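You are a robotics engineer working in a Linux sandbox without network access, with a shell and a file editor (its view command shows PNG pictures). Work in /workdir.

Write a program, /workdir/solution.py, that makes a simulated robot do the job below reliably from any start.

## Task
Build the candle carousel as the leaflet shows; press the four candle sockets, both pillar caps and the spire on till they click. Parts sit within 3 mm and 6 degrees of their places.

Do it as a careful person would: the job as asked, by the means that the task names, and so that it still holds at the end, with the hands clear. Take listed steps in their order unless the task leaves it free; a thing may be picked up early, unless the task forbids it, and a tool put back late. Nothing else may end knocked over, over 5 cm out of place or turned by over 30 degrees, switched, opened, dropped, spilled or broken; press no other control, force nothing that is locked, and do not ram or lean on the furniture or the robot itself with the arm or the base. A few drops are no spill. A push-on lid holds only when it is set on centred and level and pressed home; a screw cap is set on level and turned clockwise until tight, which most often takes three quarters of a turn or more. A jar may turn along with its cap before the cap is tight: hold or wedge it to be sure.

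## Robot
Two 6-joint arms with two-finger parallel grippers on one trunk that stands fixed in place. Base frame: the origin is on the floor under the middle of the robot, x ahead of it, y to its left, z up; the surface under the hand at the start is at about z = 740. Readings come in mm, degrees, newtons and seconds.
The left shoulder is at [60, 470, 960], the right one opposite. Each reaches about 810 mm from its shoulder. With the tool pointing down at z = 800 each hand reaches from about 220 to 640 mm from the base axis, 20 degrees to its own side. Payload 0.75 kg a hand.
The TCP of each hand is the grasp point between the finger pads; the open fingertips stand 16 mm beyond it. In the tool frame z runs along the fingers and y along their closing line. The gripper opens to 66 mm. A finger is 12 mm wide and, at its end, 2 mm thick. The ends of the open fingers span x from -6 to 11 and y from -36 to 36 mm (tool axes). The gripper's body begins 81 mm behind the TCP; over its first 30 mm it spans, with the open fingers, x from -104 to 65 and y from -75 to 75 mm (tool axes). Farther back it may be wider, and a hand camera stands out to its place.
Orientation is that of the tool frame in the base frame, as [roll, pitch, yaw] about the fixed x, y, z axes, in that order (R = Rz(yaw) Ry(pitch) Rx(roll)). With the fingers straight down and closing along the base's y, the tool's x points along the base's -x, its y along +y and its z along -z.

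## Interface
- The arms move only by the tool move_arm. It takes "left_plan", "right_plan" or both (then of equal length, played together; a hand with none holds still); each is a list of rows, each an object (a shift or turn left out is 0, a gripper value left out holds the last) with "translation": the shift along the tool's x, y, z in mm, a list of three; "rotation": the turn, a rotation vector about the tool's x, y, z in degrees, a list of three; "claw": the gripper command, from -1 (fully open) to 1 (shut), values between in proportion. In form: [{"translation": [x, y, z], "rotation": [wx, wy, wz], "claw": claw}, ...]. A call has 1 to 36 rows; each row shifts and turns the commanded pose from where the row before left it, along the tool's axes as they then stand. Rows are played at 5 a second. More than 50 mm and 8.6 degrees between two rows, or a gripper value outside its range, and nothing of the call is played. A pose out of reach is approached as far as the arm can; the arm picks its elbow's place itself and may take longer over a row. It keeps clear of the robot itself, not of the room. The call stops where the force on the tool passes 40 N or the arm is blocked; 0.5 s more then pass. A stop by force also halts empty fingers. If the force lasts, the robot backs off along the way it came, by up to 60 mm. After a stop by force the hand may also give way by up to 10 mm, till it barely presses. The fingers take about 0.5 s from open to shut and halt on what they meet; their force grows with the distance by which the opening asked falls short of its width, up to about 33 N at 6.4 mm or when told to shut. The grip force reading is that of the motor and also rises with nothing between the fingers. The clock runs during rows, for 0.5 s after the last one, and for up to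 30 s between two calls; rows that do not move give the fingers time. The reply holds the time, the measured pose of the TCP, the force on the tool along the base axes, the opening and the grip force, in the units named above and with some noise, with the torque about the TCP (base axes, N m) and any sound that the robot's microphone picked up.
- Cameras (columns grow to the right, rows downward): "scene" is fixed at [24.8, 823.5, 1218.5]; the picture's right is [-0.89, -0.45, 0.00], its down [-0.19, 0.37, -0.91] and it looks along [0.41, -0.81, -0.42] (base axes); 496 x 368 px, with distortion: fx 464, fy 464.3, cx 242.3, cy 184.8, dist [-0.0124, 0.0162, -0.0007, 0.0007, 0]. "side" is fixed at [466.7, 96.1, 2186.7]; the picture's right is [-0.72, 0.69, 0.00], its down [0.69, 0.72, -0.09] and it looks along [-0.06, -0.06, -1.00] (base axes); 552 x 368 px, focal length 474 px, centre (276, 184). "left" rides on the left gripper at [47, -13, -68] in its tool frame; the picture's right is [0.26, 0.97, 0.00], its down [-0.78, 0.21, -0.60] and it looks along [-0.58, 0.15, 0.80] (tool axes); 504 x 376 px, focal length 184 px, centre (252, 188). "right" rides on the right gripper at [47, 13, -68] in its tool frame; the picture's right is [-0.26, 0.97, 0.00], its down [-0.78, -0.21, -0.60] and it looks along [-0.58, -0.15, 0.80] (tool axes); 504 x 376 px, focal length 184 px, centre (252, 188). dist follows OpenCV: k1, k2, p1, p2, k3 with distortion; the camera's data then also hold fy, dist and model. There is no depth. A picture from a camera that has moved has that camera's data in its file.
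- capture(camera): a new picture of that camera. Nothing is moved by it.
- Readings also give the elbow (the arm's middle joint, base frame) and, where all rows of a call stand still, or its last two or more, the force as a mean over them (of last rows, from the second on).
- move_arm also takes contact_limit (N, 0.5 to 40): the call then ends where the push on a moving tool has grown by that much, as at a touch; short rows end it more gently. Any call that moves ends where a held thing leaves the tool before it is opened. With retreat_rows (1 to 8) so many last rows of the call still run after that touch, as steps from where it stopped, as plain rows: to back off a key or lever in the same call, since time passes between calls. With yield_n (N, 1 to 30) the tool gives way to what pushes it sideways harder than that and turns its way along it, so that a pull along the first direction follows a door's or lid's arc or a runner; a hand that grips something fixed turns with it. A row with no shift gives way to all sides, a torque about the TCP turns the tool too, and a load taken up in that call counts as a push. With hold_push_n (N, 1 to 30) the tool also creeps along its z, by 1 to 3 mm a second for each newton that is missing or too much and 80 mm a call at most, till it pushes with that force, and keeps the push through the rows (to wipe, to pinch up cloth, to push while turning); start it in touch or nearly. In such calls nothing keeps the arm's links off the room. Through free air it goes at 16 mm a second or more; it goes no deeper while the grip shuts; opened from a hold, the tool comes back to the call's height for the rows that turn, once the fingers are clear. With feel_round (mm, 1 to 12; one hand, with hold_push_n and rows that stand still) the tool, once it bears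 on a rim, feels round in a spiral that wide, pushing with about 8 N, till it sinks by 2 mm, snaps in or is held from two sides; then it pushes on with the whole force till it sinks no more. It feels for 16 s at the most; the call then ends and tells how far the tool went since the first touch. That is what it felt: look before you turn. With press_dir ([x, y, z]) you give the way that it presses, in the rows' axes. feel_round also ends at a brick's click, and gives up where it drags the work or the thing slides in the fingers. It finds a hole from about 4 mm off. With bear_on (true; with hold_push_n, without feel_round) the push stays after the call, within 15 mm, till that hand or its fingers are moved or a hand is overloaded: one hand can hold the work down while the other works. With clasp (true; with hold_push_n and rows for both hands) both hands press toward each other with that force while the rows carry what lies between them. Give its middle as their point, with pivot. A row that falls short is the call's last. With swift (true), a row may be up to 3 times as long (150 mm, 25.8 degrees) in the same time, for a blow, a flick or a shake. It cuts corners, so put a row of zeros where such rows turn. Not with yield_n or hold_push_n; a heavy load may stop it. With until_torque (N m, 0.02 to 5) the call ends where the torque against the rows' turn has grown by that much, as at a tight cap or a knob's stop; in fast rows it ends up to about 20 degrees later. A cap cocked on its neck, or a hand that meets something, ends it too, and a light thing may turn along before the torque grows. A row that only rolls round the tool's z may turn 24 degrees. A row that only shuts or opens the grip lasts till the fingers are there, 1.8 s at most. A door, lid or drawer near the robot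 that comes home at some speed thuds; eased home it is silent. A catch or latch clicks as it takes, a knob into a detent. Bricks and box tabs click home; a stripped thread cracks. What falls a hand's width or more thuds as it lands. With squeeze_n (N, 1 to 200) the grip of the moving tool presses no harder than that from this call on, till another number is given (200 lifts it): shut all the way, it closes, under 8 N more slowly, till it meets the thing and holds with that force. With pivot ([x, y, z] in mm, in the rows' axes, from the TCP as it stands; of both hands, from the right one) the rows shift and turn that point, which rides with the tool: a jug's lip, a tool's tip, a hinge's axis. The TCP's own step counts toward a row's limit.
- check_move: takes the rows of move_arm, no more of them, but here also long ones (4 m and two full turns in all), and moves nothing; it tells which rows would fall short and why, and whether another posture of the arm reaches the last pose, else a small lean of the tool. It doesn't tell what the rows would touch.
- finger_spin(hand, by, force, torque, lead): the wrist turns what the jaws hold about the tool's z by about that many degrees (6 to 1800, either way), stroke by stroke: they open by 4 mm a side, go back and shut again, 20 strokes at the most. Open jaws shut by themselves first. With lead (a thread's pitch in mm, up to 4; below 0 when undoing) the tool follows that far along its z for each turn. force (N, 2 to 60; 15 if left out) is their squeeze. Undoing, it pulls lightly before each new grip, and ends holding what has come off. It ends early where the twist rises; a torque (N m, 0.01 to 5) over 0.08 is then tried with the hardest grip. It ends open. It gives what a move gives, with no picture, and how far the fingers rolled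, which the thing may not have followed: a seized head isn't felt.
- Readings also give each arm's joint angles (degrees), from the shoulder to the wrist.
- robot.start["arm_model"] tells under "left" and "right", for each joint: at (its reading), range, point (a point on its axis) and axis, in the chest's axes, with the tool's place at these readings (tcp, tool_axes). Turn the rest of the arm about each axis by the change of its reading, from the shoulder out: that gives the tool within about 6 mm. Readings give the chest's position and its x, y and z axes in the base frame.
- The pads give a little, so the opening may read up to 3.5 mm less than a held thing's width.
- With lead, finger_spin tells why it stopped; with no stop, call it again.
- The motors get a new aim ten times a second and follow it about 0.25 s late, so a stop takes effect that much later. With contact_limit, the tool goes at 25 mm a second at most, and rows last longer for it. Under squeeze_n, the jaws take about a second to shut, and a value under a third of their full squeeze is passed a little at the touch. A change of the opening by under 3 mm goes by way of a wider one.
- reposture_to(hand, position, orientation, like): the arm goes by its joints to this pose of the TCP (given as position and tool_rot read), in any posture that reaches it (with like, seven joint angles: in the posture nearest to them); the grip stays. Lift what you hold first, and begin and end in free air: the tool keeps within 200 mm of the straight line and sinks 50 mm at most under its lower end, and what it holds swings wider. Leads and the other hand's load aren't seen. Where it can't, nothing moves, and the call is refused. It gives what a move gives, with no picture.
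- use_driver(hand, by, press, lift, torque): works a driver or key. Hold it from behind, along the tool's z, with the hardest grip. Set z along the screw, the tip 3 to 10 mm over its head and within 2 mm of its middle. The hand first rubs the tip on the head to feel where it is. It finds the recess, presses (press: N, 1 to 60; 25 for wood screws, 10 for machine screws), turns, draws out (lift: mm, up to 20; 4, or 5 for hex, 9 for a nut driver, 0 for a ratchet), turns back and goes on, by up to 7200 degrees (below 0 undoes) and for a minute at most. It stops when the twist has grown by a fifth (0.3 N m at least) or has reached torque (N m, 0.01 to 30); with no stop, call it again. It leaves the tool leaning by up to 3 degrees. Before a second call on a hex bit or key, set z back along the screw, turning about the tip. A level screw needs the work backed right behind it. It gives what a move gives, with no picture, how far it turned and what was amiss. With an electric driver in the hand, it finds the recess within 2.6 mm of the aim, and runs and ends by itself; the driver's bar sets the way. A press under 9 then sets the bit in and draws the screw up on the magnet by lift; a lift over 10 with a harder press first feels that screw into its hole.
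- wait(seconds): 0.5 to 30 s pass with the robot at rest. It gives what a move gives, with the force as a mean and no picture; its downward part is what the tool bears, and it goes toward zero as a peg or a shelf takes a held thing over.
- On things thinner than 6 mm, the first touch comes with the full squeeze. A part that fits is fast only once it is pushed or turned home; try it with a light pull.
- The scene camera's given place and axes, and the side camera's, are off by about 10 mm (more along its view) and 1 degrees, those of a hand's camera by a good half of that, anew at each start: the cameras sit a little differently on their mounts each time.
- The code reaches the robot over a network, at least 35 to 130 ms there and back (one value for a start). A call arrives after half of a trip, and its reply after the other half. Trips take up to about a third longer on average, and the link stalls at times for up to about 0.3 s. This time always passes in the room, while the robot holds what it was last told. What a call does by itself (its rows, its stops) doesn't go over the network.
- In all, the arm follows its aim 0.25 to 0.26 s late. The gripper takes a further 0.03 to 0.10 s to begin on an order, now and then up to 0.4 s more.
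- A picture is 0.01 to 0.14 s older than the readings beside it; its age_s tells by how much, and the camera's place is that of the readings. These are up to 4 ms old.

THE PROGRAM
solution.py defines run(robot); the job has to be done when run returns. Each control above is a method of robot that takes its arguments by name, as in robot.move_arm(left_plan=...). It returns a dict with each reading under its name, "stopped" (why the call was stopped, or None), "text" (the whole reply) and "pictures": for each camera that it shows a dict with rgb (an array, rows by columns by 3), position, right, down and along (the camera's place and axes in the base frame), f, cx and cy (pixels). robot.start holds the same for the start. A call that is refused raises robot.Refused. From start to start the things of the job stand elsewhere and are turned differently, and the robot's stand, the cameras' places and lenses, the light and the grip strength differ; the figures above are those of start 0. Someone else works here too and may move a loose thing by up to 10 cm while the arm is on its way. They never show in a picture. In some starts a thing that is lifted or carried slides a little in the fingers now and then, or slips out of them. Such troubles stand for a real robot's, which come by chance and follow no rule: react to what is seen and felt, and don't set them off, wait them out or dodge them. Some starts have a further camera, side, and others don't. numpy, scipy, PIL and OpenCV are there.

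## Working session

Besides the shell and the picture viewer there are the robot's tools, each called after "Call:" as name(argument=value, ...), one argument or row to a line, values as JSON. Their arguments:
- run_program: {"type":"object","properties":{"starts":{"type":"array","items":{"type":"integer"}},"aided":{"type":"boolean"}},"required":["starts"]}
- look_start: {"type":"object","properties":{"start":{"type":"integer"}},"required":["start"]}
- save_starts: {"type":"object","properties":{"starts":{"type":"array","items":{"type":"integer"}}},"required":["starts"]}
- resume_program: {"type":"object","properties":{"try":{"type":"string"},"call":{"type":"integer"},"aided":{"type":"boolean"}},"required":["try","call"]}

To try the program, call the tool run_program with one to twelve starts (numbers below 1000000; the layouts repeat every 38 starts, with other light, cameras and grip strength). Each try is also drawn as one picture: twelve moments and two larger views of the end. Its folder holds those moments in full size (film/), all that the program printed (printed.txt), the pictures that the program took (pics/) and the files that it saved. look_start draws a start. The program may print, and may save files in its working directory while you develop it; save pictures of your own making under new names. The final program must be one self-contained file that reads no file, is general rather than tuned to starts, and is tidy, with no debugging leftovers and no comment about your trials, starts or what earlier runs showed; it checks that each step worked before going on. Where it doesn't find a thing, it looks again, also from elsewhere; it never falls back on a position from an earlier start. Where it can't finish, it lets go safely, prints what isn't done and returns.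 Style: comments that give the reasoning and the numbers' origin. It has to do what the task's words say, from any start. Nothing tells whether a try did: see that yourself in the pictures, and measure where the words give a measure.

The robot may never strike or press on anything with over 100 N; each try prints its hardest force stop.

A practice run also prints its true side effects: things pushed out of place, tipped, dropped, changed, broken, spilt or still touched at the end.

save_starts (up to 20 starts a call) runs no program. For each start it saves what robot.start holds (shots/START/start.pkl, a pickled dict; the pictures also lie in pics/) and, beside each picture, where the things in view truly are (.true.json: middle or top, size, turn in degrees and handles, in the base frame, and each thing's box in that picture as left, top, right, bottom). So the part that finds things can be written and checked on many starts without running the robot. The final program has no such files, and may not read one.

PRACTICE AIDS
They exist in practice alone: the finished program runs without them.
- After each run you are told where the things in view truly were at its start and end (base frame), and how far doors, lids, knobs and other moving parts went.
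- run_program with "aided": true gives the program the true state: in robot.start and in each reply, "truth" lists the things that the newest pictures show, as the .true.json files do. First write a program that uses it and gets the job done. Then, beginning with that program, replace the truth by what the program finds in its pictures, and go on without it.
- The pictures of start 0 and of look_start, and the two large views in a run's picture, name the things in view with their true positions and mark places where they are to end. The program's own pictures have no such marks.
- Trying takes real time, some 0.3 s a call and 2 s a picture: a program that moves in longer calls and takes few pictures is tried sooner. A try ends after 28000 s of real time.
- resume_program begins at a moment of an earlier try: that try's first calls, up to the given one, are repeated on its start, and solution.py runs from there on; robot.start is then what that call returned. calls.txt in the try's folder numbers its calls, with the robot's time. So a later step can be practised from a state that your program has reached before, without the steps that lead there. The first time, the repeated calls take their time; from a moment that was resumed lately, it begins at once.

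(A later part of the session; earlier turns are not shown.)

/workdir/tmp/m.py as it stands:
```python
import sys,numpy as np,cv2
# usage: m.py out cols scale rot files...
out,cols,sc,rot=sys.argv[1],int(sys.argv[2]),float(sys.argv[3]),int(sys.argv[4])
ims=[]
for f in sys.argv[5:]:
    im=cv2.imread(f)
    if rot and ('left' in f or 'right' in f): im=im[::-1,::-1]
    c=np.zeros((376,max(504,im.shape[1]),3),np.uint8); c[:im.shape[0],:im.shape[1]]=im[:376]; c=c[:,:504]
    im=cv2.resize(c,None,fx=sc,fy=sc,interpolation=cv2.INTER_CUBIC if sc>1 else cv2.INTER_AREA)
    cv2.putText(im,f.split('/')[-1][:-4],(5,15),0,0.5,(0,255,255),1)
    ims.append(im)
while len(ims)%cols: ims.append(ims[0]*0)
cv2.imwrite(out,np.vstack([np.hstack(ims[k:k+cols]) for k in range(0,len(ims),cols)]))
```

View /workdir/tmp/a.png

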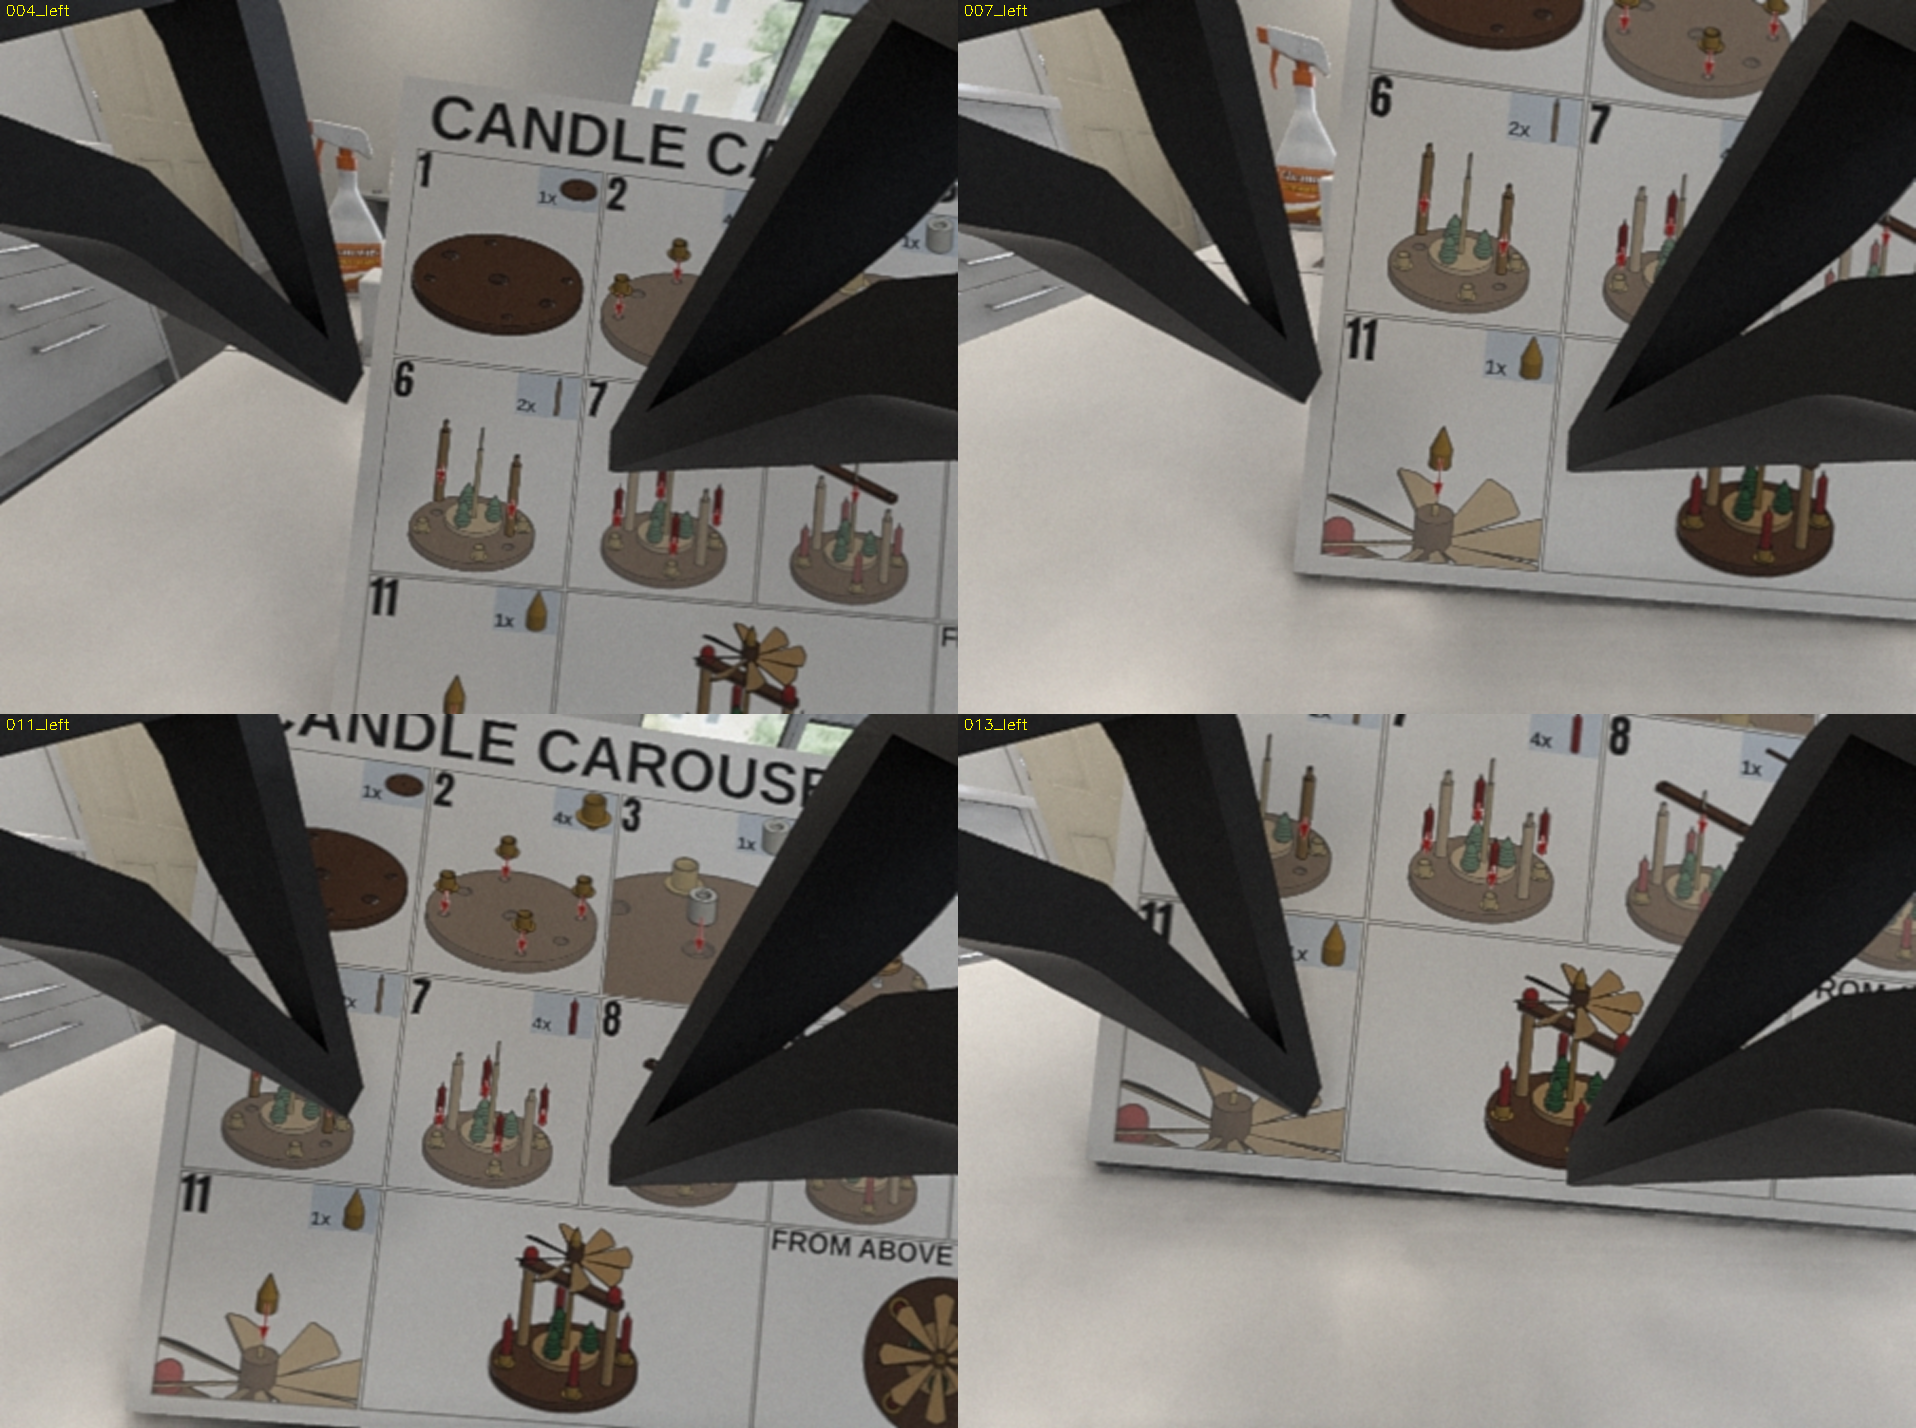

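```bash
cd /workdir
cat > dev/x0.py <<'E'
import numpy as np, time, pickle
from scipy.spatial.transform import Rotation as Rot
LOG=[]
SG={'left':-1,'right':1}
def rx(a): c,s=np.cos(a),np.sin(a); return np.array([[1,0,0],[0,c,-s],[0,s,c]])
def ry(a): c,s=np.cos(a),np.sin(a); return np.array([[c,0,s],[0,1,0],[-s,0,c]])
def rz(a): c,s=np.cos(a),np.sin(a); return np.array([[c,-s,0],[s,c,0],[0,0,1]])
rad=np.radians; deg=np.degrees
def SH(h): return np.array([60.,-470*SG[h],960.])
UP=np.array([59.55,0,300.]); FORE=300.; HAND=199.7
def fk(h,q):
    R=rz(q[0])@ry(q[1]); p=SH(h)+R@UP
    R=R@ry(q[2]); p=p+R[:,2]*FORE
    R=R@rz(q[3])@ry(q[4])@rz(q[5])
    return p+R[:,2]*HAND,R
def ik(h,p,R):
    w=p-R[:,2]*HAND-SH(h)
    q0=np.arctan2(w[1],w[0]); r=np.hypot(w[0],w[1]); d=np.hypot(r,w[2]); a=np.linalg.norm(UP); o=np.arctan2(UP[0],UP[2])
    c=(d*d-a*a-FORE**2)/(2*a*FORE)
    if abs(c)>1: return None
    e=np.arccos(c)
    q1=np.arctan2(r,w[2])-np.arctan2(FORE*np.sin(e),a+FORE*np.cos(e))-o
    q2=e+o
    M=(rz(q0)@ry(q1+q2)).T@R
    return np.array([q0,q1,q2,np.arctan2(M[1,2],M[0,2]),np.arccos(np.clip(M[2,2],-1,1)),np.arctan2(M[2,1],-M[2,0])])
def pose(r,h):
    return np.array(r[h+'_position'],float), Rot.from_euler('xyz',r[h+'_tool_rot'],degrees=True).as_matrix()
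def joints(r,h):
    a=np.array(r[h+'_joint angles'])[[0,1,3,4,5,6]]; s=SG[h]
    return rad(a*[s,1,1,s,1,s])
def like(h,q):
    s=SG[h]; a=deg(q)*[s,1,1,s,1,s]
    return [float(x) for x in (a[0],a[1],0,a[2],a[3],a[4],a[5])]
DOWN=np.diag([-1.,1,-1])
def ori(yaw=0,pitch=0): return rz(rad(yaw))@ry(-rad(pitch))@DOWN
def radial(h,p): d=np.array(p)[:2]-SH(h)[:2]; return deg(np.arctan2(d[1],d[0]))
class B:
    def __init__(s,robot):
        s.r=robot; s.last=robot.start
        s.cmd={h:pose(s.last,h) for h in('left','right')}; s.tag=''
    def log(s,kind,h,r):
        LOG.append(dict(kind=kind,h=h,tag=s.tag,cmd=dict(s.cmd),last={k:v for k,v in s.last.items() if k not in('pictures','arm_model')},
           pics={c:dict(p) for c,p in r.get('pictures',{}).items()},truth=r.get('truth')))
    def rep(s,h,p,R):
        p=np.array(p,float)
        s.last=s.r.reposture_to(hand=h,position=list(map(float,p)),orientation=list(map(float,Rot.from_matrix(R).as_euler('xyz',degrees=True))),like=like(h,ik(h,p,R)))
        s.cmd[h]=(p,R); s.log('rep',h,s.last)
    def go(s,h,p,R,step=30,claw=None,still=0,**kw):
        p0,R0=s.cmd[h]; p=np.array(p,float)
        q=ik(h,p,R)
        if q is None or q[2]<rad(25): print('unreachable',h,p); return False
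        w=Rot.from_matrix(R0.T@R).as_rotvec(degrees=True)
        n=int(max(1,np.ceil(np.linalg.norm(p-p0)/step),np.ceil(np.linalg.norm(w)/6)))
        rows=[];Rc=R0
        for i in range(n):
            rows.append(dict(translation=list(map(float,Rc.T@(p-p0)/n)),rotation=list(map(float,w/n))))
            if claw is not None: rows[-1]['claw']=claw
            Rc=Rc@Rot.from_rotvec(w/n,degrees=True).as_matrix()
        s.last=s.r.move_arm(**{h+'_plan':rows+[{}]*still},**kw)
        s.cmd[h]=(p,R)
        if s.last['stopped']:
            print('STOP',s.last['stopped']); s.cmd[h]=pose(s.last,h)
        s.log('go',h,s.last)
        return True
    def cap(s,c):
        r=s.r.capture(camera=c); s.log('cap',c,r)
        return r
def save(): pickle.dump(LOG,open('log.pkl','wb'))
E
cat dev/x0.py - > solution.py <<'E'
def run(robot):
    b=B(robot)
    try:
        h='left'
        p=np.array([440,120,880.]); R=ori(radial(h,p),10)
        b.rep(h,p,R); print(b.last['text'])
        q0=ik(h,p,R)
        for j in range(6):
            b.tag=f'j{j}'
            st=rad([0.3,0.3,0.4,0.8,0.8,1.0][j])
            for k in list(range(1,7))+list(range(5,-7,-1))+list(range(-5,1)):
                q=q0.copy(); q[j]+=st*k
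                b.go(h,*fk(h,q),still=2)
                b.cap(h)
        b.tag='wait'
        for i in range(4):
            b.last=robot.wait(seconds=3); b.log('wait',h,b.last); b.cap(h)
    finally: save()
E
```

```text
(no output)
```

Call:
run_program(
  starts=[0],
  aided=true,
)

```text
start 0: the program ran to its end; ended at 205 s after 297 calls; force stops 0; side effects: none; picture: runs/005_start0/film.png
truly, at the start (base frame, mm): carousel base middle [442.0, 23.0, 749.0], turned 178.0 degrees; red candle middle [376.0, 363.0, 780.0], turned -100.0 degrees; red candle middle [366.0, 307.0, 780.0], turned -100.0 degrees; red candle middle [356.0, 252.0, 780.0], turned -100.0 degrees; red candle middle [345.0, 197.0, 780.0], turned -100.0 degrees; spindle bush middle [289.0, -295.0, 750.0], turned -174.0 degrees; turntable middle [548.0, -288.0, 844.0], turned -98.0 degrees; wooden tree middle [272.0, 48.0, 766.0], turned -56.0 degrees; wooden tree middle [460.0, -275.0, 766.0], turned -178.0 degrees; wooden tree middle [265.0, -202.0, 766.0], turned -96.0 degrees; pillar middle [567.0, -145.0, 818.0], turned -98.0 degrees; pillar middle [559.0, -199.0, 818.0], turned -98.0 degrees; cross bar middle [378.0, -256.0, 745.0], turned -62.0 degrees; carousel fan middle [538.0, 360.0, 756.0], turned -136.0 degrees; candle socket middle [321.0, 373.0, 763.0], turned -100.0 degrees; candle socket middle [311.0, 318.0, 763.0], turned -100.0 degrees
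truly, at the end (base frame, mm): carousel base middle [442.0, 23.0, 749.0], turned 178.0 degrees; red candle middle [376.0, 363.0, 780.0], turned -100.0 degrees; red candle middle [366.0, 307.0, 780.0], turned -100.0 degrees; red candle middle [356.0, 252.0, 780.0], turned -100.0 degrees; red candle middle [345.0, 197.0, 780.0], turned -100.0 degrees; spindle bush middle [289.0, -295.0, 750.0], turned -174.0 degrees; turntable middle [548.0, -288.0, 844.0], turned -98.0 degrees; wooden tree middle [272.0, 48.0, 766.0], turned -56.0 degrees; wooden tree middle [460.0, -275.0, 766.0], turned -178.0 degrees; wooden tree middle [265.0, -202.0, 766.0], turned -96.0 degrees; pillar middle [567.0, -145.0, 818.0], turned -98.0 degrees; pillar middle [559.0, -199.0, 818.0], turned -98.0 degrees; cross bar middle [378.0, -256.0, 745.0], turned -62.0 degrees; carousel fan middle [538.0, 360.0, 756.0], turned -136.0 degrees; candle socket middle [321.0, 373.0, 763.0], turned -100.0 degrees; candle socket middle [311.0, 318.0, 763.0], turned -100.0 degrees
clock: 1.5
left_position: [438.3, 120.7, 876.4]
left_tool_rot: [180.0, 9.2, 137.5]
left_force: [-0.2, -1.5, 2.3]
left_torque: [0.06, 0.1, 0.02]
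left_grip_width: 65.9
left_grip_force: 0.0
left_joint angles: [42.7, 30.9, 0.0, 81.3, 0.0, 58.7, 0.2]
left_elbow: [211.1, 331.1, 1186.9]
right_position: [351.4, -225.3, 1007.0]
right_tool_rot: [-179.4, -0.6, -179.8]
right_force: [0.9, -0.1, -0.3]
right_torque: [0.02, 0.05, -0.03]
right_grip_width: 65.9
right_grip_force: 0.0
right_joint angles: [40.0, 5.3, 0.0, 93.7, 0.0, 81.9, 39.8]
right_elbow: [126.9, -413.8, 1253.0]
chest position: [-0.0, -0.2, 960.2]
chest axes: [[1.0, 0.0, 0.0], [0.0, 1.0, 0.0], [0.0, 0.0, 1.0]]
```

```bash
cd /workdir; cat > tmp/an.py <<'E'
import sys; sys.path.insert(0,'dev')
from x0 import *
np.set_printoptions(precision=2,suppress=True,linewidth=200)
L=pickle.load(open('runs/005_start0/log.pkl','rb'))
h='left'
def jac(h,q):
    p,R=fk(h,q); J=[]
    for j in range(6):
        d=q.copy(); d[j]+=1e-6; p2,R2=fk(h,d)
        J.append(np.r_[(p2-p)/1e-6/1000,Rot.from_matrix(R2@R.T).as_rotvec()/1e-6])
    return np.array(J).T
e=L[0]; q0=ik(h,*e['cmd'][h]); print(deg(q0), deg(joints(e['last'],h)),deg(ik(h,*pose(e['last'],h))))
for j in range(6):
    E=[e for e in L if e['kind']=='go' and e['tag']==f'j{j}']
    c=np.array([deg(ik(h,*e['cmd'][h])-q0) for e in E]); m=np.array([deg(ik(h,*pose(e['last'],h))-q0) for e in E])
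    t=np.array([jac(h,q0).T@np.r_[e['last'][h+'_force'],e['last'][h+'_torque']] for e in E])
    print(j); print(' c',c[:,j]); print(' m',m[:,j]); print(' t',t[:,j]); print(' end',m[-1])
for e in L:
    if e['kind']=='wait': print(deg(ik(h,*pose(e['last'],h))-q0))
E
python3 tmp/an.py
```

```text
[-42.65  30.48  81.37   0.    58.15  -0.  ] [-42.7  30.9  81.3  -0.   58.7  -0.2] [-42.73  30.91  81.28   0.04  58.61  -0.25]
0
 c [ 0.3  0.6  0.9  1.2  1.5  1.8  1.5  1.2  0.9  0.6  0.3 -0.  -0.3 -0.6 -0.9 -1.2 -1.5 -1.8 -1.5 -1.2 -0.9 -0.6 -0.3 -0. ]
 m [ 0.13  0.57  0.64  1.08  1.23  1.57  1.57  1.29  1.    0.72  0.44  0.02 -0.25 -0.56 -0.88 -1.15 -1.42 -1.75 -1.77 -1.29 -1.08 -0.79 -0.48 -0.19]
 t [ 0.01 -0.04 -0.67 -0.05  0.37 -0.13 -0.13  0.15 -0.11  0.01  0.43 -0.16  0.49  0.17  0.07 -0.02 -0.1   0.14 -0.15 -0.18  0.09 -0.17 -0.12  0.06]
 end [-0.19  0.71  0.26 -0.01  0.23  0.06]
1
 c [ 0.3  0.6  0.9  1.2  1.5  1.8  1.5  1.2  0.9  0.6  0.3  0.  -0.3 -0.6 -0.9 -1.2 -1.5 -1.8 -1.5 -1.2 -0.9 -0.6 -0.3  0. ]
 m [0.75 0.92 1.38 1.45 1.61 2.26 2.3  2.26 2.25 2.23 2.2  2.11 1.76 1.68 1.21 1.15 0.77 0.25 0.14 0.13 0.13 0.13 0.29 0.44]
 t [-0.69 -0.13 -0.3  -0.43 -0.73  0.23 -0.11  0.09  0.76  1.12  0.8   0.85  0.64  1.37  0.76  0.96  1.57  0.06 -0.04  0.06 -0.1  -0.5  -1.09 -0.28]
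 end [-0.02  0.44  0.3  -0.14 -0.14  0.21]
2
 c [ 0.4  0.8  1.2  1.6  2.   2.4  2.   1.6  1.2  0.8  0.4  0.  -0.4 -0.8 -1.2 -1.6 -2.  -2.4 -2.  -1.6 -1.2 -0.8 -0.4  0. ]
 m [ 0.52  0.65  1.    1.14  1.77  2.51  2.37  2.09  1.59  1.28  1.    0.65  0.23 -0.11 -0.46 -0.93 -1.48 -1.94 -1.99 -1.32 -1.07 -0.92 -0.34  0.34]
 t [ 0.93 -1.12 -0.53 -0.5  -0.79 -0.91 -0.89  1.83  1.03  1.41  0.64  0.99  0.35  1.42  1.7   0.72  1.67  1.68  0.12 -1.28 -1.29 -0.83 -0.97 -1.17]
 end [ 0.05  0.77  0.34  0.1  -0.11  0.05]
3
 c [ 0.8  1.6  2.4  3.2  4.   4.8  4.   3.2  2.4  1.6  0.8  0.  -0.8 -1.6 -2.4 -3.2 -4.  -4.8 -4.  -3.2 -2.4 -1.6 -0.8  0. ]
 m [ 0.49  1.41  2.37  2.89  3.92  4.47  4.08  3.22  2.57  1.6   0.95  0.25 -0.65 -1.36 -2.26 -3.04 -3.86 -4.61 -4.11 -3.52 -2.35 -1.83 -0.84 -0.33]
 t [-0.14 -0.05 -0.05 -0.05 -0.09 -0.05 -0.03 -0.09  0.22  0.01  0.14  0.08 -0.07  0.01  0.08  0.01 -0.07  0.06  0.03  0.07  0.06 -0.35  0.03  0.03]
 end [-0.    0.95  0.27 -0.33  0.09  0.02]
4
 c [ 0.8  1.6  2.4  3.2  4.   4.8  4.   3.2  2.4  1.6  0.8 -0.  -0.8 -1.6 -2.4 -3.2 -4.  -4.8 -4.  -3.2 -2.4 -1.6 -0.8 -0. ]
 m [ 0.48  1.7   2.14  3.05  3.67  4.66  4.57  3.89  2.62  2.04  1.36 -0.   -0.6  -1.41 -1.82 -2.72 -3.84 -4.57 -3.81 -3.18 -2.6  -2.11 -1.16  0.1 ]
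 t [-0.28  0.44 -0.23  0.   -0.21  0.27  0.62  0.76 -0.23  0.45  0.72 -0.21 -0.01  0.4   0.42  0.52 -0.19  0.23  0.59  0.3  -0.37 -0.57 -0.41  0.15]
 end [-0.03  1.05  0.15 -0.12  0.1   0.09]
5
 c [ 1.  2.  3.  4.  5.  6.  5.  4.  3.  2.  1. -0. -1. -2. -3. -4. -5. -6. -5. -4. -3. -2. -1. -0.]
 m [ 1.14  2.08  2.73  3.8   4.62  6.03  5.37  4.15  3.21  2.44  1.06 -0.21 -0.73 -1.84 -2.77 -3.7  -5.13 -5.95 -5.13 -3.97 -2.84 -2.3  -1.34  0.22]
 t [-0.02  0.02 -0.02 -0.06 -0.03  0.02  0.03 -0.03 -0.04  0.02  0.   -0.   -0.03 -0.01  0.01 -0.03 -0.03  0.01  0.04  0.03  0.04 -0.05  0.05 -0.02]
 end [-0.01  1.09  0.25 -0.14  0.06  0.22]
[-0.02  1.06  0.32 -0.12 -0.08  0.1 ]
[-0.01  1.07  0.3  -0.13 -0.07  0.11]
[ 0.04  1.08  0.28 -0.25 -0.06  0.23]
[ 0.04  1.12  0.24 -0.25 -0.05  0.23]
```

```bash
cd /workdir; python3 tmp/m.py tmp/a.png 1 2.5 1 runs/005_start0/pics/003_left.png
```

```text
(no output)
```

View /workdir/tmp/a.png

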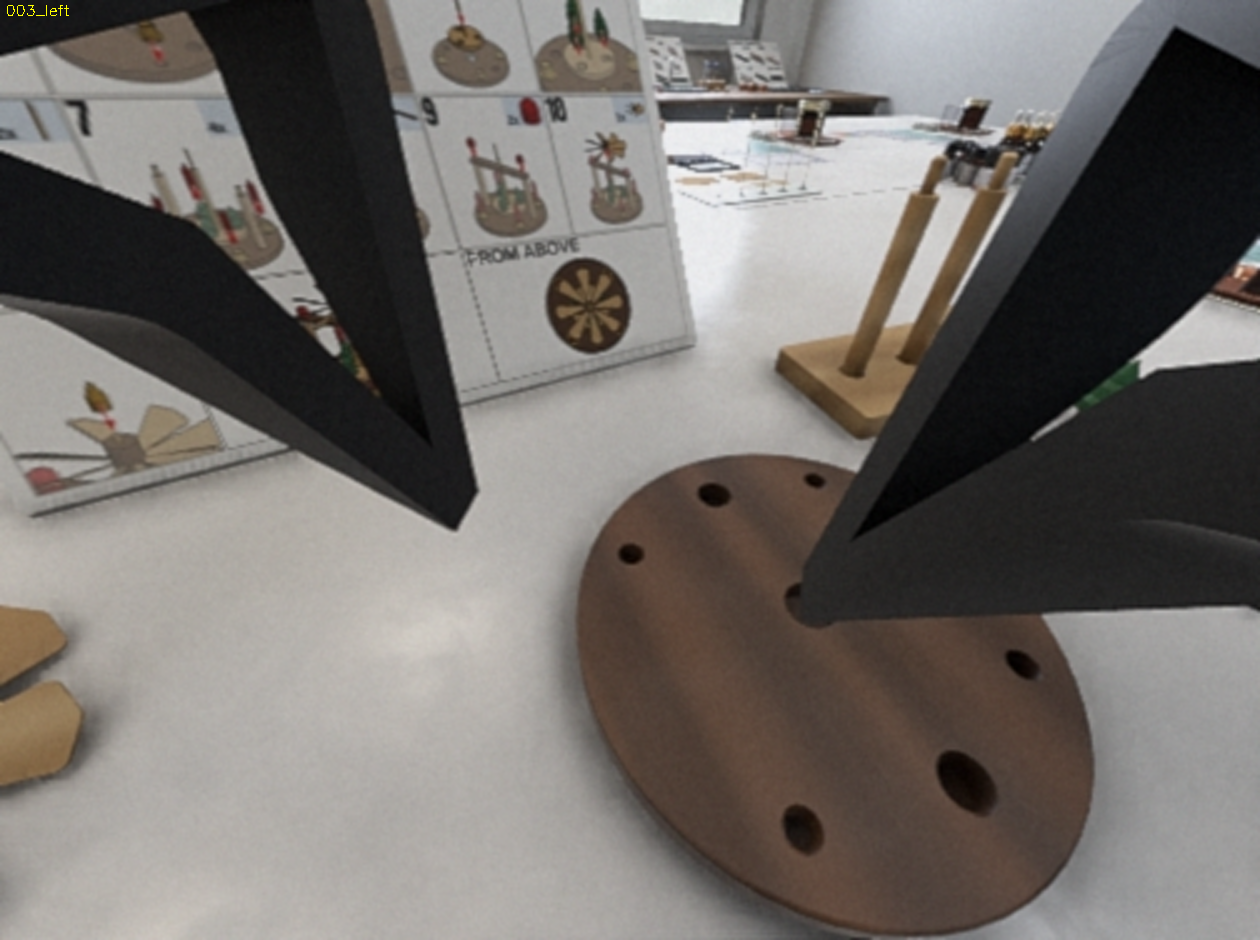

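```bash
cd /workdir; cat dev/x0.py - > solution.py <<'E'
CAM={'left':(np.array([47,-13,-68.]),np.array([-.58,.15,.8])),'right':(np.array([47,13,-68.]),np.array([-.58,-.15,.8]))}
def view(h,t,d,R,ray=None):
    c,a=CAM[h]
    if ray is not None: a=np.array(ray)/np.linalg.norm(ray)
    return np.array(t)-R@a*d-R@c
def run(robot):
    b=B(robot); rng=np.random.default_rng(0)
    T={}
    for t in robot.start['truth']: T.setdefault(t['name'],[]).append(np.array(t['centre']))
    base=T['carousel base'][0]
    try:
        for h in('left','right'):
            p=np.array([330,-350*SG[h],1030.]); b.rep(h,p,ori(0,0))
        for h in('left','right'):
            b.tag='cal'; n=0
            while n<45:
                R=ori(radial(h,base)+rng.uniform(-70,70),rng.uniform(-15,40))@rx(rad(rng.uniform(-10,10)))
                p=view(h,base+rng.normal(0,15,3),rng.uniform(150,380),R,[-.2,-.1*SG[h],1]); q=ik(h,p,R)
                if q is None or q[2]<rad(35) or p[2]<(840 if h=='left' else 900) or p[2]>1050 or abs(q[3])>1.2 or q[4]<0.35 or p[0]<230: continue
                b.go(h,p,R); b.cap(h); n+=1
            b.tag='fing'
            p=np.array([330,-350*SG[h],1030.]); b.go(h,b.cmd[h][0]*[1,1,0]+[0,0,1030],ori(0,10));b.go(h,p,ori(0,0))
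            b.go(h,[450,480*-SG[h],1000],ori(0,-10)); b.go(h,[450,480*-SG[h],850],ori(0,-10))
            for c in (-1,-.6,-.2,.2,.4,.6,.8,1,-1):
                b.go(h,*b.cmd[h],claw=c); b.cap(h)
            b.go(h,p,ori(0,0))
        for h,items in (('left',[('socket',T['candle socket'][0]),('candle',T['red candle'][0]),('fan',T['carousel fan'][0])]),
                 ('right',[('bush',T['spindle bush'][0]),('spire',[396,-415,750]),('bar',T['cross bar'][0]),('tree',T['wooden tree'][2]),('cap',[425,-115,750]),('tt',T['turntable'][0]),('pillar',T['pillar'][0])])):
            for name,t in items:
                b.tag=name; t=np.array(t,float)
                top={'tt':975,'pillar':975,'socket':840,'candle':840,'tree':825,'cap':820}.get(name,815)
                for pitch,ray in ((0,[-.1,-.1*SG[h],1]),(0,[-.45,-.12*SG[h],1]),(20,[-.55,-.15*SG[h],1])):
                    R=ori(radial(h,t)*(0 if name=='bush' else 1),pitch)
                    d=50
                    while view(h,t,d,R,ray)[2]<top: d+=2
                    p=view(h,t,d,R,ray)
                    if np.hypot(*(p-SH(h))[:2])<200+pitch*4: continue
                    if ray[0]==-.1: b.go(h,[p[0],p[1],max(b.cmd[h][0][2],p[2])],R)
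                    b.go(h,p,R); b.cap(h)
                b.go(h,b.cmd[h][0]*[1,1,0]+[0,0,980],b.cmd[h][1])
            b.go(h,np.array([330,-350*SG[h],1030.]),ori(0,0))
        h='left'
        p=np.array([440,120,880.]); R=ori(radial(h,p),10)
        b.go(h,p,R)
        q0=ik(h,p,R)
        for j in (0,1,2,4):
            b.tag=f'j{j}'
            st=rad([0.15,0.3,0.2,0.8,0.3,1.0][j])
            for k in list(range(1,7))+list(range(5,-7,-1))+list(range(-5,1)):
                q=q0.copy(); q[j]+=st*k
                b.go(h,*fk(h,q))
    finally: save()
E
```

```text
(no output)
```

Call:
run_program(
  starts=[0],
  aided=true,
)

```text
start 0: the program ran to its end; ended at 411 s after 395 calls; force stops 0; side effects: none; picture: runs/006_start0/film.png
truly, at the start (base frame, mm): carousel base middle [442.0, 23.0, 749.0], turned 178.0 degrees; red candle middle [376.0, 363.0, 780.0], turned -100.0 degrees; red candle middle [366.0, 307.0, 780.0], turned -100.0 degrees; red candle middle [356.0, 252.0, 780.0], turned -100.0 degrees; red candle middle [345.0, 197.0, 780.0], turned -100.0 degrees; spindle bush middle [289.0, -295.0, 750.0], turned -174.0 degrees; turntable middle [548.0, -288.0, 844.0], turned -98.0 degrees; wooden tree middle [272.0, 48.0, 766.0], turned -56.0 degrees; wooden tree middle [460.0, -275.0, 766.0], turned -178.0 degrees; wooden tree middle [265.0, -202.0, 766.0], turned -96.0 degrees; pillar middle [567.0, -145.0, 818.0], turned -98.0 degrees; pillar middle [559.0, -199.0, 818.0], turned -98.0 degrees; cross bar middle [378.0, -256.0, 745.0], turned -62.0 degrees; carousel fan middle [538.0, 360.0, 756.0], turned -136.0 degrees; candle socket middle [321.0, 373.0, 763.0], turned -100.0 degrees; candle socket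 middle [311.0, 318.0, 763.0], turned -100.0 degrees
truly, at the end (base frame, mm): carousel base middle [442.0, 23.0, 749.0], turned 178.0 degrees; red candle middle [376.0, 363.0, 780.0], turned -100.0 degrees; red candle middle [366.0, 307.0, 780.0], turned -100.0 degrees; red candle middle [356.0, 252.0, 780.0], turned -100.0 degrees; red candle middle [345.0, 197.0, 780.0], turned -100.0 degrees; spindle bush middle [289.0, -295.0, 750.0], turned -174.0 degrees; turntable middle [548.0, -288.0, 844.0], turned -98.0 degrees; wooden tree middle [272.0, 48.0, 766.0], turned -56.0 degrees; wooden tree middle [460.0, -275.0, 766.0], turned -178.0 degrees; wooden tree middle [265.0, -202.0, 766.0], turned -96.0 degrees; pillar middle [567.0, -145.0, 818.0], turned -98.0 degrees; pillar middle [559.0, -199.0, 818.0], turned -98.0 degrees; cross bar middle [378.0, -256.0, 745.0], turned -62.0 degrees; carousel fan middle [538.0, 360.0, 756.0], turned -136.0 degrees; candle socket middle [321.0, 373.0, 763.0], turned -100.0 degrees; candle socket middle [311.0, 318.0, 763.0], turned -100.0 degrees
unreachable left [ 427.93219454   33.69243113 1030.        ]
unreachable right [ 327.33507777   25.23806868 1030.        ]
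unreachable right [ 582.39509207 -123.75755239  980.        ]
unreachable right [ 582.39509207 -123.75755239  975.7536398 ]
```

```bash
cd /workdir; sed -i 's/005_start0/006_start0/; s/^e=L\[0\]; q0=ik(h,\*e\[.cmd.\]\[h\])/e=L[-1]; q0=ik(h,*e["cmd"][h])/; s/^for j in range(6):/for j in (0,1,2,4):/' tmp/an.py; python3 tmp/an.py
cat > tmp/lm.py <<'E'
import sys,pickle,numpy as np,cv2
# lm.py log out cols scale tags
L=pickle.load(open(sys.argv[1],'rb')); cols=int(sys.argv[3]); sc=float(sys.argv[4]); ims=[]
for i,e in enumerate(L):
    if e['kind']=='cap' and e['tag'] in sys.argv[5:]:
        im=e['pics'][e['h']]['rgb'][::-1,::-1,::-1]
        im=cv2.resize(im,None,fx=sc,fy=sc,interpolation=cv2.INTER_CUBIC); cv2.putText(im,f"{i} {e['tag']}",(5,15),0,.5,(0,255,255)); ims.append(im)
while len(ims)%cols: ims.append(ims[0]*0)
cv2.imwrite(sys.argv[2],np.vstack([np.hstack(ims[k:k+cols]) for k in range(0,len(ims),cols)]))
E
python3 tmp/lm.py runs/006_start0/log.pkl tmp/a.png 3 1.3 socket candle fan;python3 tmp/lm.py runs/006_start0/log.pkl tmp/b.png 4 1 bush spire bar tree cap tt pillar
```

```text
[-42.65  30.48  81.37   0.    58.15  -0.  ] [-42.6  31.4  81.6  -0.2  58.2   0.1] [-42.55  31.41  81.66  -0.23  58.13   0.07]
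0
 c [ 0.15  0.3   0.45  0.6   0.75  0.9   0.75  0.6   0.45  0.3   0.15  0.   -0.15 -0.3  -0.45 -0.6  -0.75 -0.9  -0.75 -0.6  -0.45 -0.3  -0.15  0.  ]
 m [ 0.24  0.28  0.32  0.48  0.76  0.76  0.77  0.77  0.76  0.5   0.33  0.19 -0.01 -0.21 -0.22 -0.44 -0.5  -0.62 -0.6  -0.59 -0.59 -0.58 -0.5  -0.19]
 t [-0.08 -0.27 -0.23 -0.21  0.11 -0.11 -0.23  0.16 -0.02  0.16  0.57  0.45  0.24  0.3   0.06  0.15 -0.17  0.03  0.05  0.14  0.17  0.07 -0.44  0.23]
 end [-0.19  1.02 -0.11 -0.25  0.59  0.19]
1
 c [ 0.3  0.6  0.9  1.2  1.5  1.8  1.5  1.2  0.9  0.6  0.3  0.  -0.3 -0.6 -0.9 -1.2 -1.5 -1.8 -1.5 -1.2 -0.9 -0.6 -0.3  0. ]
 m [1.01 1.23 1.32 1.52 2.1  2.21 2.2  2.27 2.25 2.21 2.2  2.16 2.15 1.65 1.59 1.28 1.   0.79 0.63 0.62 0.57 0.59 0.6  0.7 ]
 t [-0.97  0.02 -1.06 -1.04  0.2  -0.83 -0.2   0.2   0.72  0.01  1.21  1.01  1.3   0.34  1.11  0.9   1.25  0.89  0.41  0.83  0.4  -0.18 -0.72 -0.45]
 end [ 0.05  0.7  -0.1  -0.27  0.2   0.34]
2
 c [ 0.2  0.4  0.6  0.8  1.   1.2  1.   0.8  0.6  0.4  0.2  0.  -0.2 -0.4 -0.6 -0.8 -1.  -1.2 -1.  -0.8 -0.6 -0.4 -0.2  0. ]
 m [-0.07  0.08  0.39  0.4   0.8   0.99  1.05  1.01  0.95  0.89  0.68  0.28  0.15 -0.1  -0.17 -0.51 -0.78 -1.16 -1.12 -0.66 -0.63 -0.54 -0.07  0.11]
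 t [-0.38 -0.34 -0.6  -0.21 -0.39 -1.04 -0.04  1.02  0.9   1.3   1.41  1.1   1.86  1.61  1.5   1.9   1.73  1.04 -0.62 -1.18  0.1  -0.63 -0.95 -0.78]
 end [ 0.09  0.89  0.11 -0.18  0.    0.44]
4
 c [ 0.3  0.6  0.9  1.2  1.5  1.8  1.5  1.2  0.9  0.6  0.3  0.  -0.3 -0.6 -0.9 -1.2 -1.5 -1.8 -1.5 -1.2 -0.9 -0.6 -0.3  0. ]
 m [ 0.2   0.87  0.98  0.96  1.15  1.8   1.77  1.45  1.47  0.86  0.63  0.51  0.56 -0.25 -0.35 -0.93 -1.07 -1.14 -1.3  -1.32 -0.96 -0.84 -0.02 -0.02]
 t [-0.67  0.75  0.09 -0.58 -0.41 -0.02  0.2   0.31  0.37 -0.02  0.3   0.4   1.14 -0.1   0.39 -0.   -0.34 -0.07 -0.45 -0.64  0.1  -0.06  0.62 -0.56]
 end [ 0.1   0.93  0.29 -0.23 -0.02  0.07]
```

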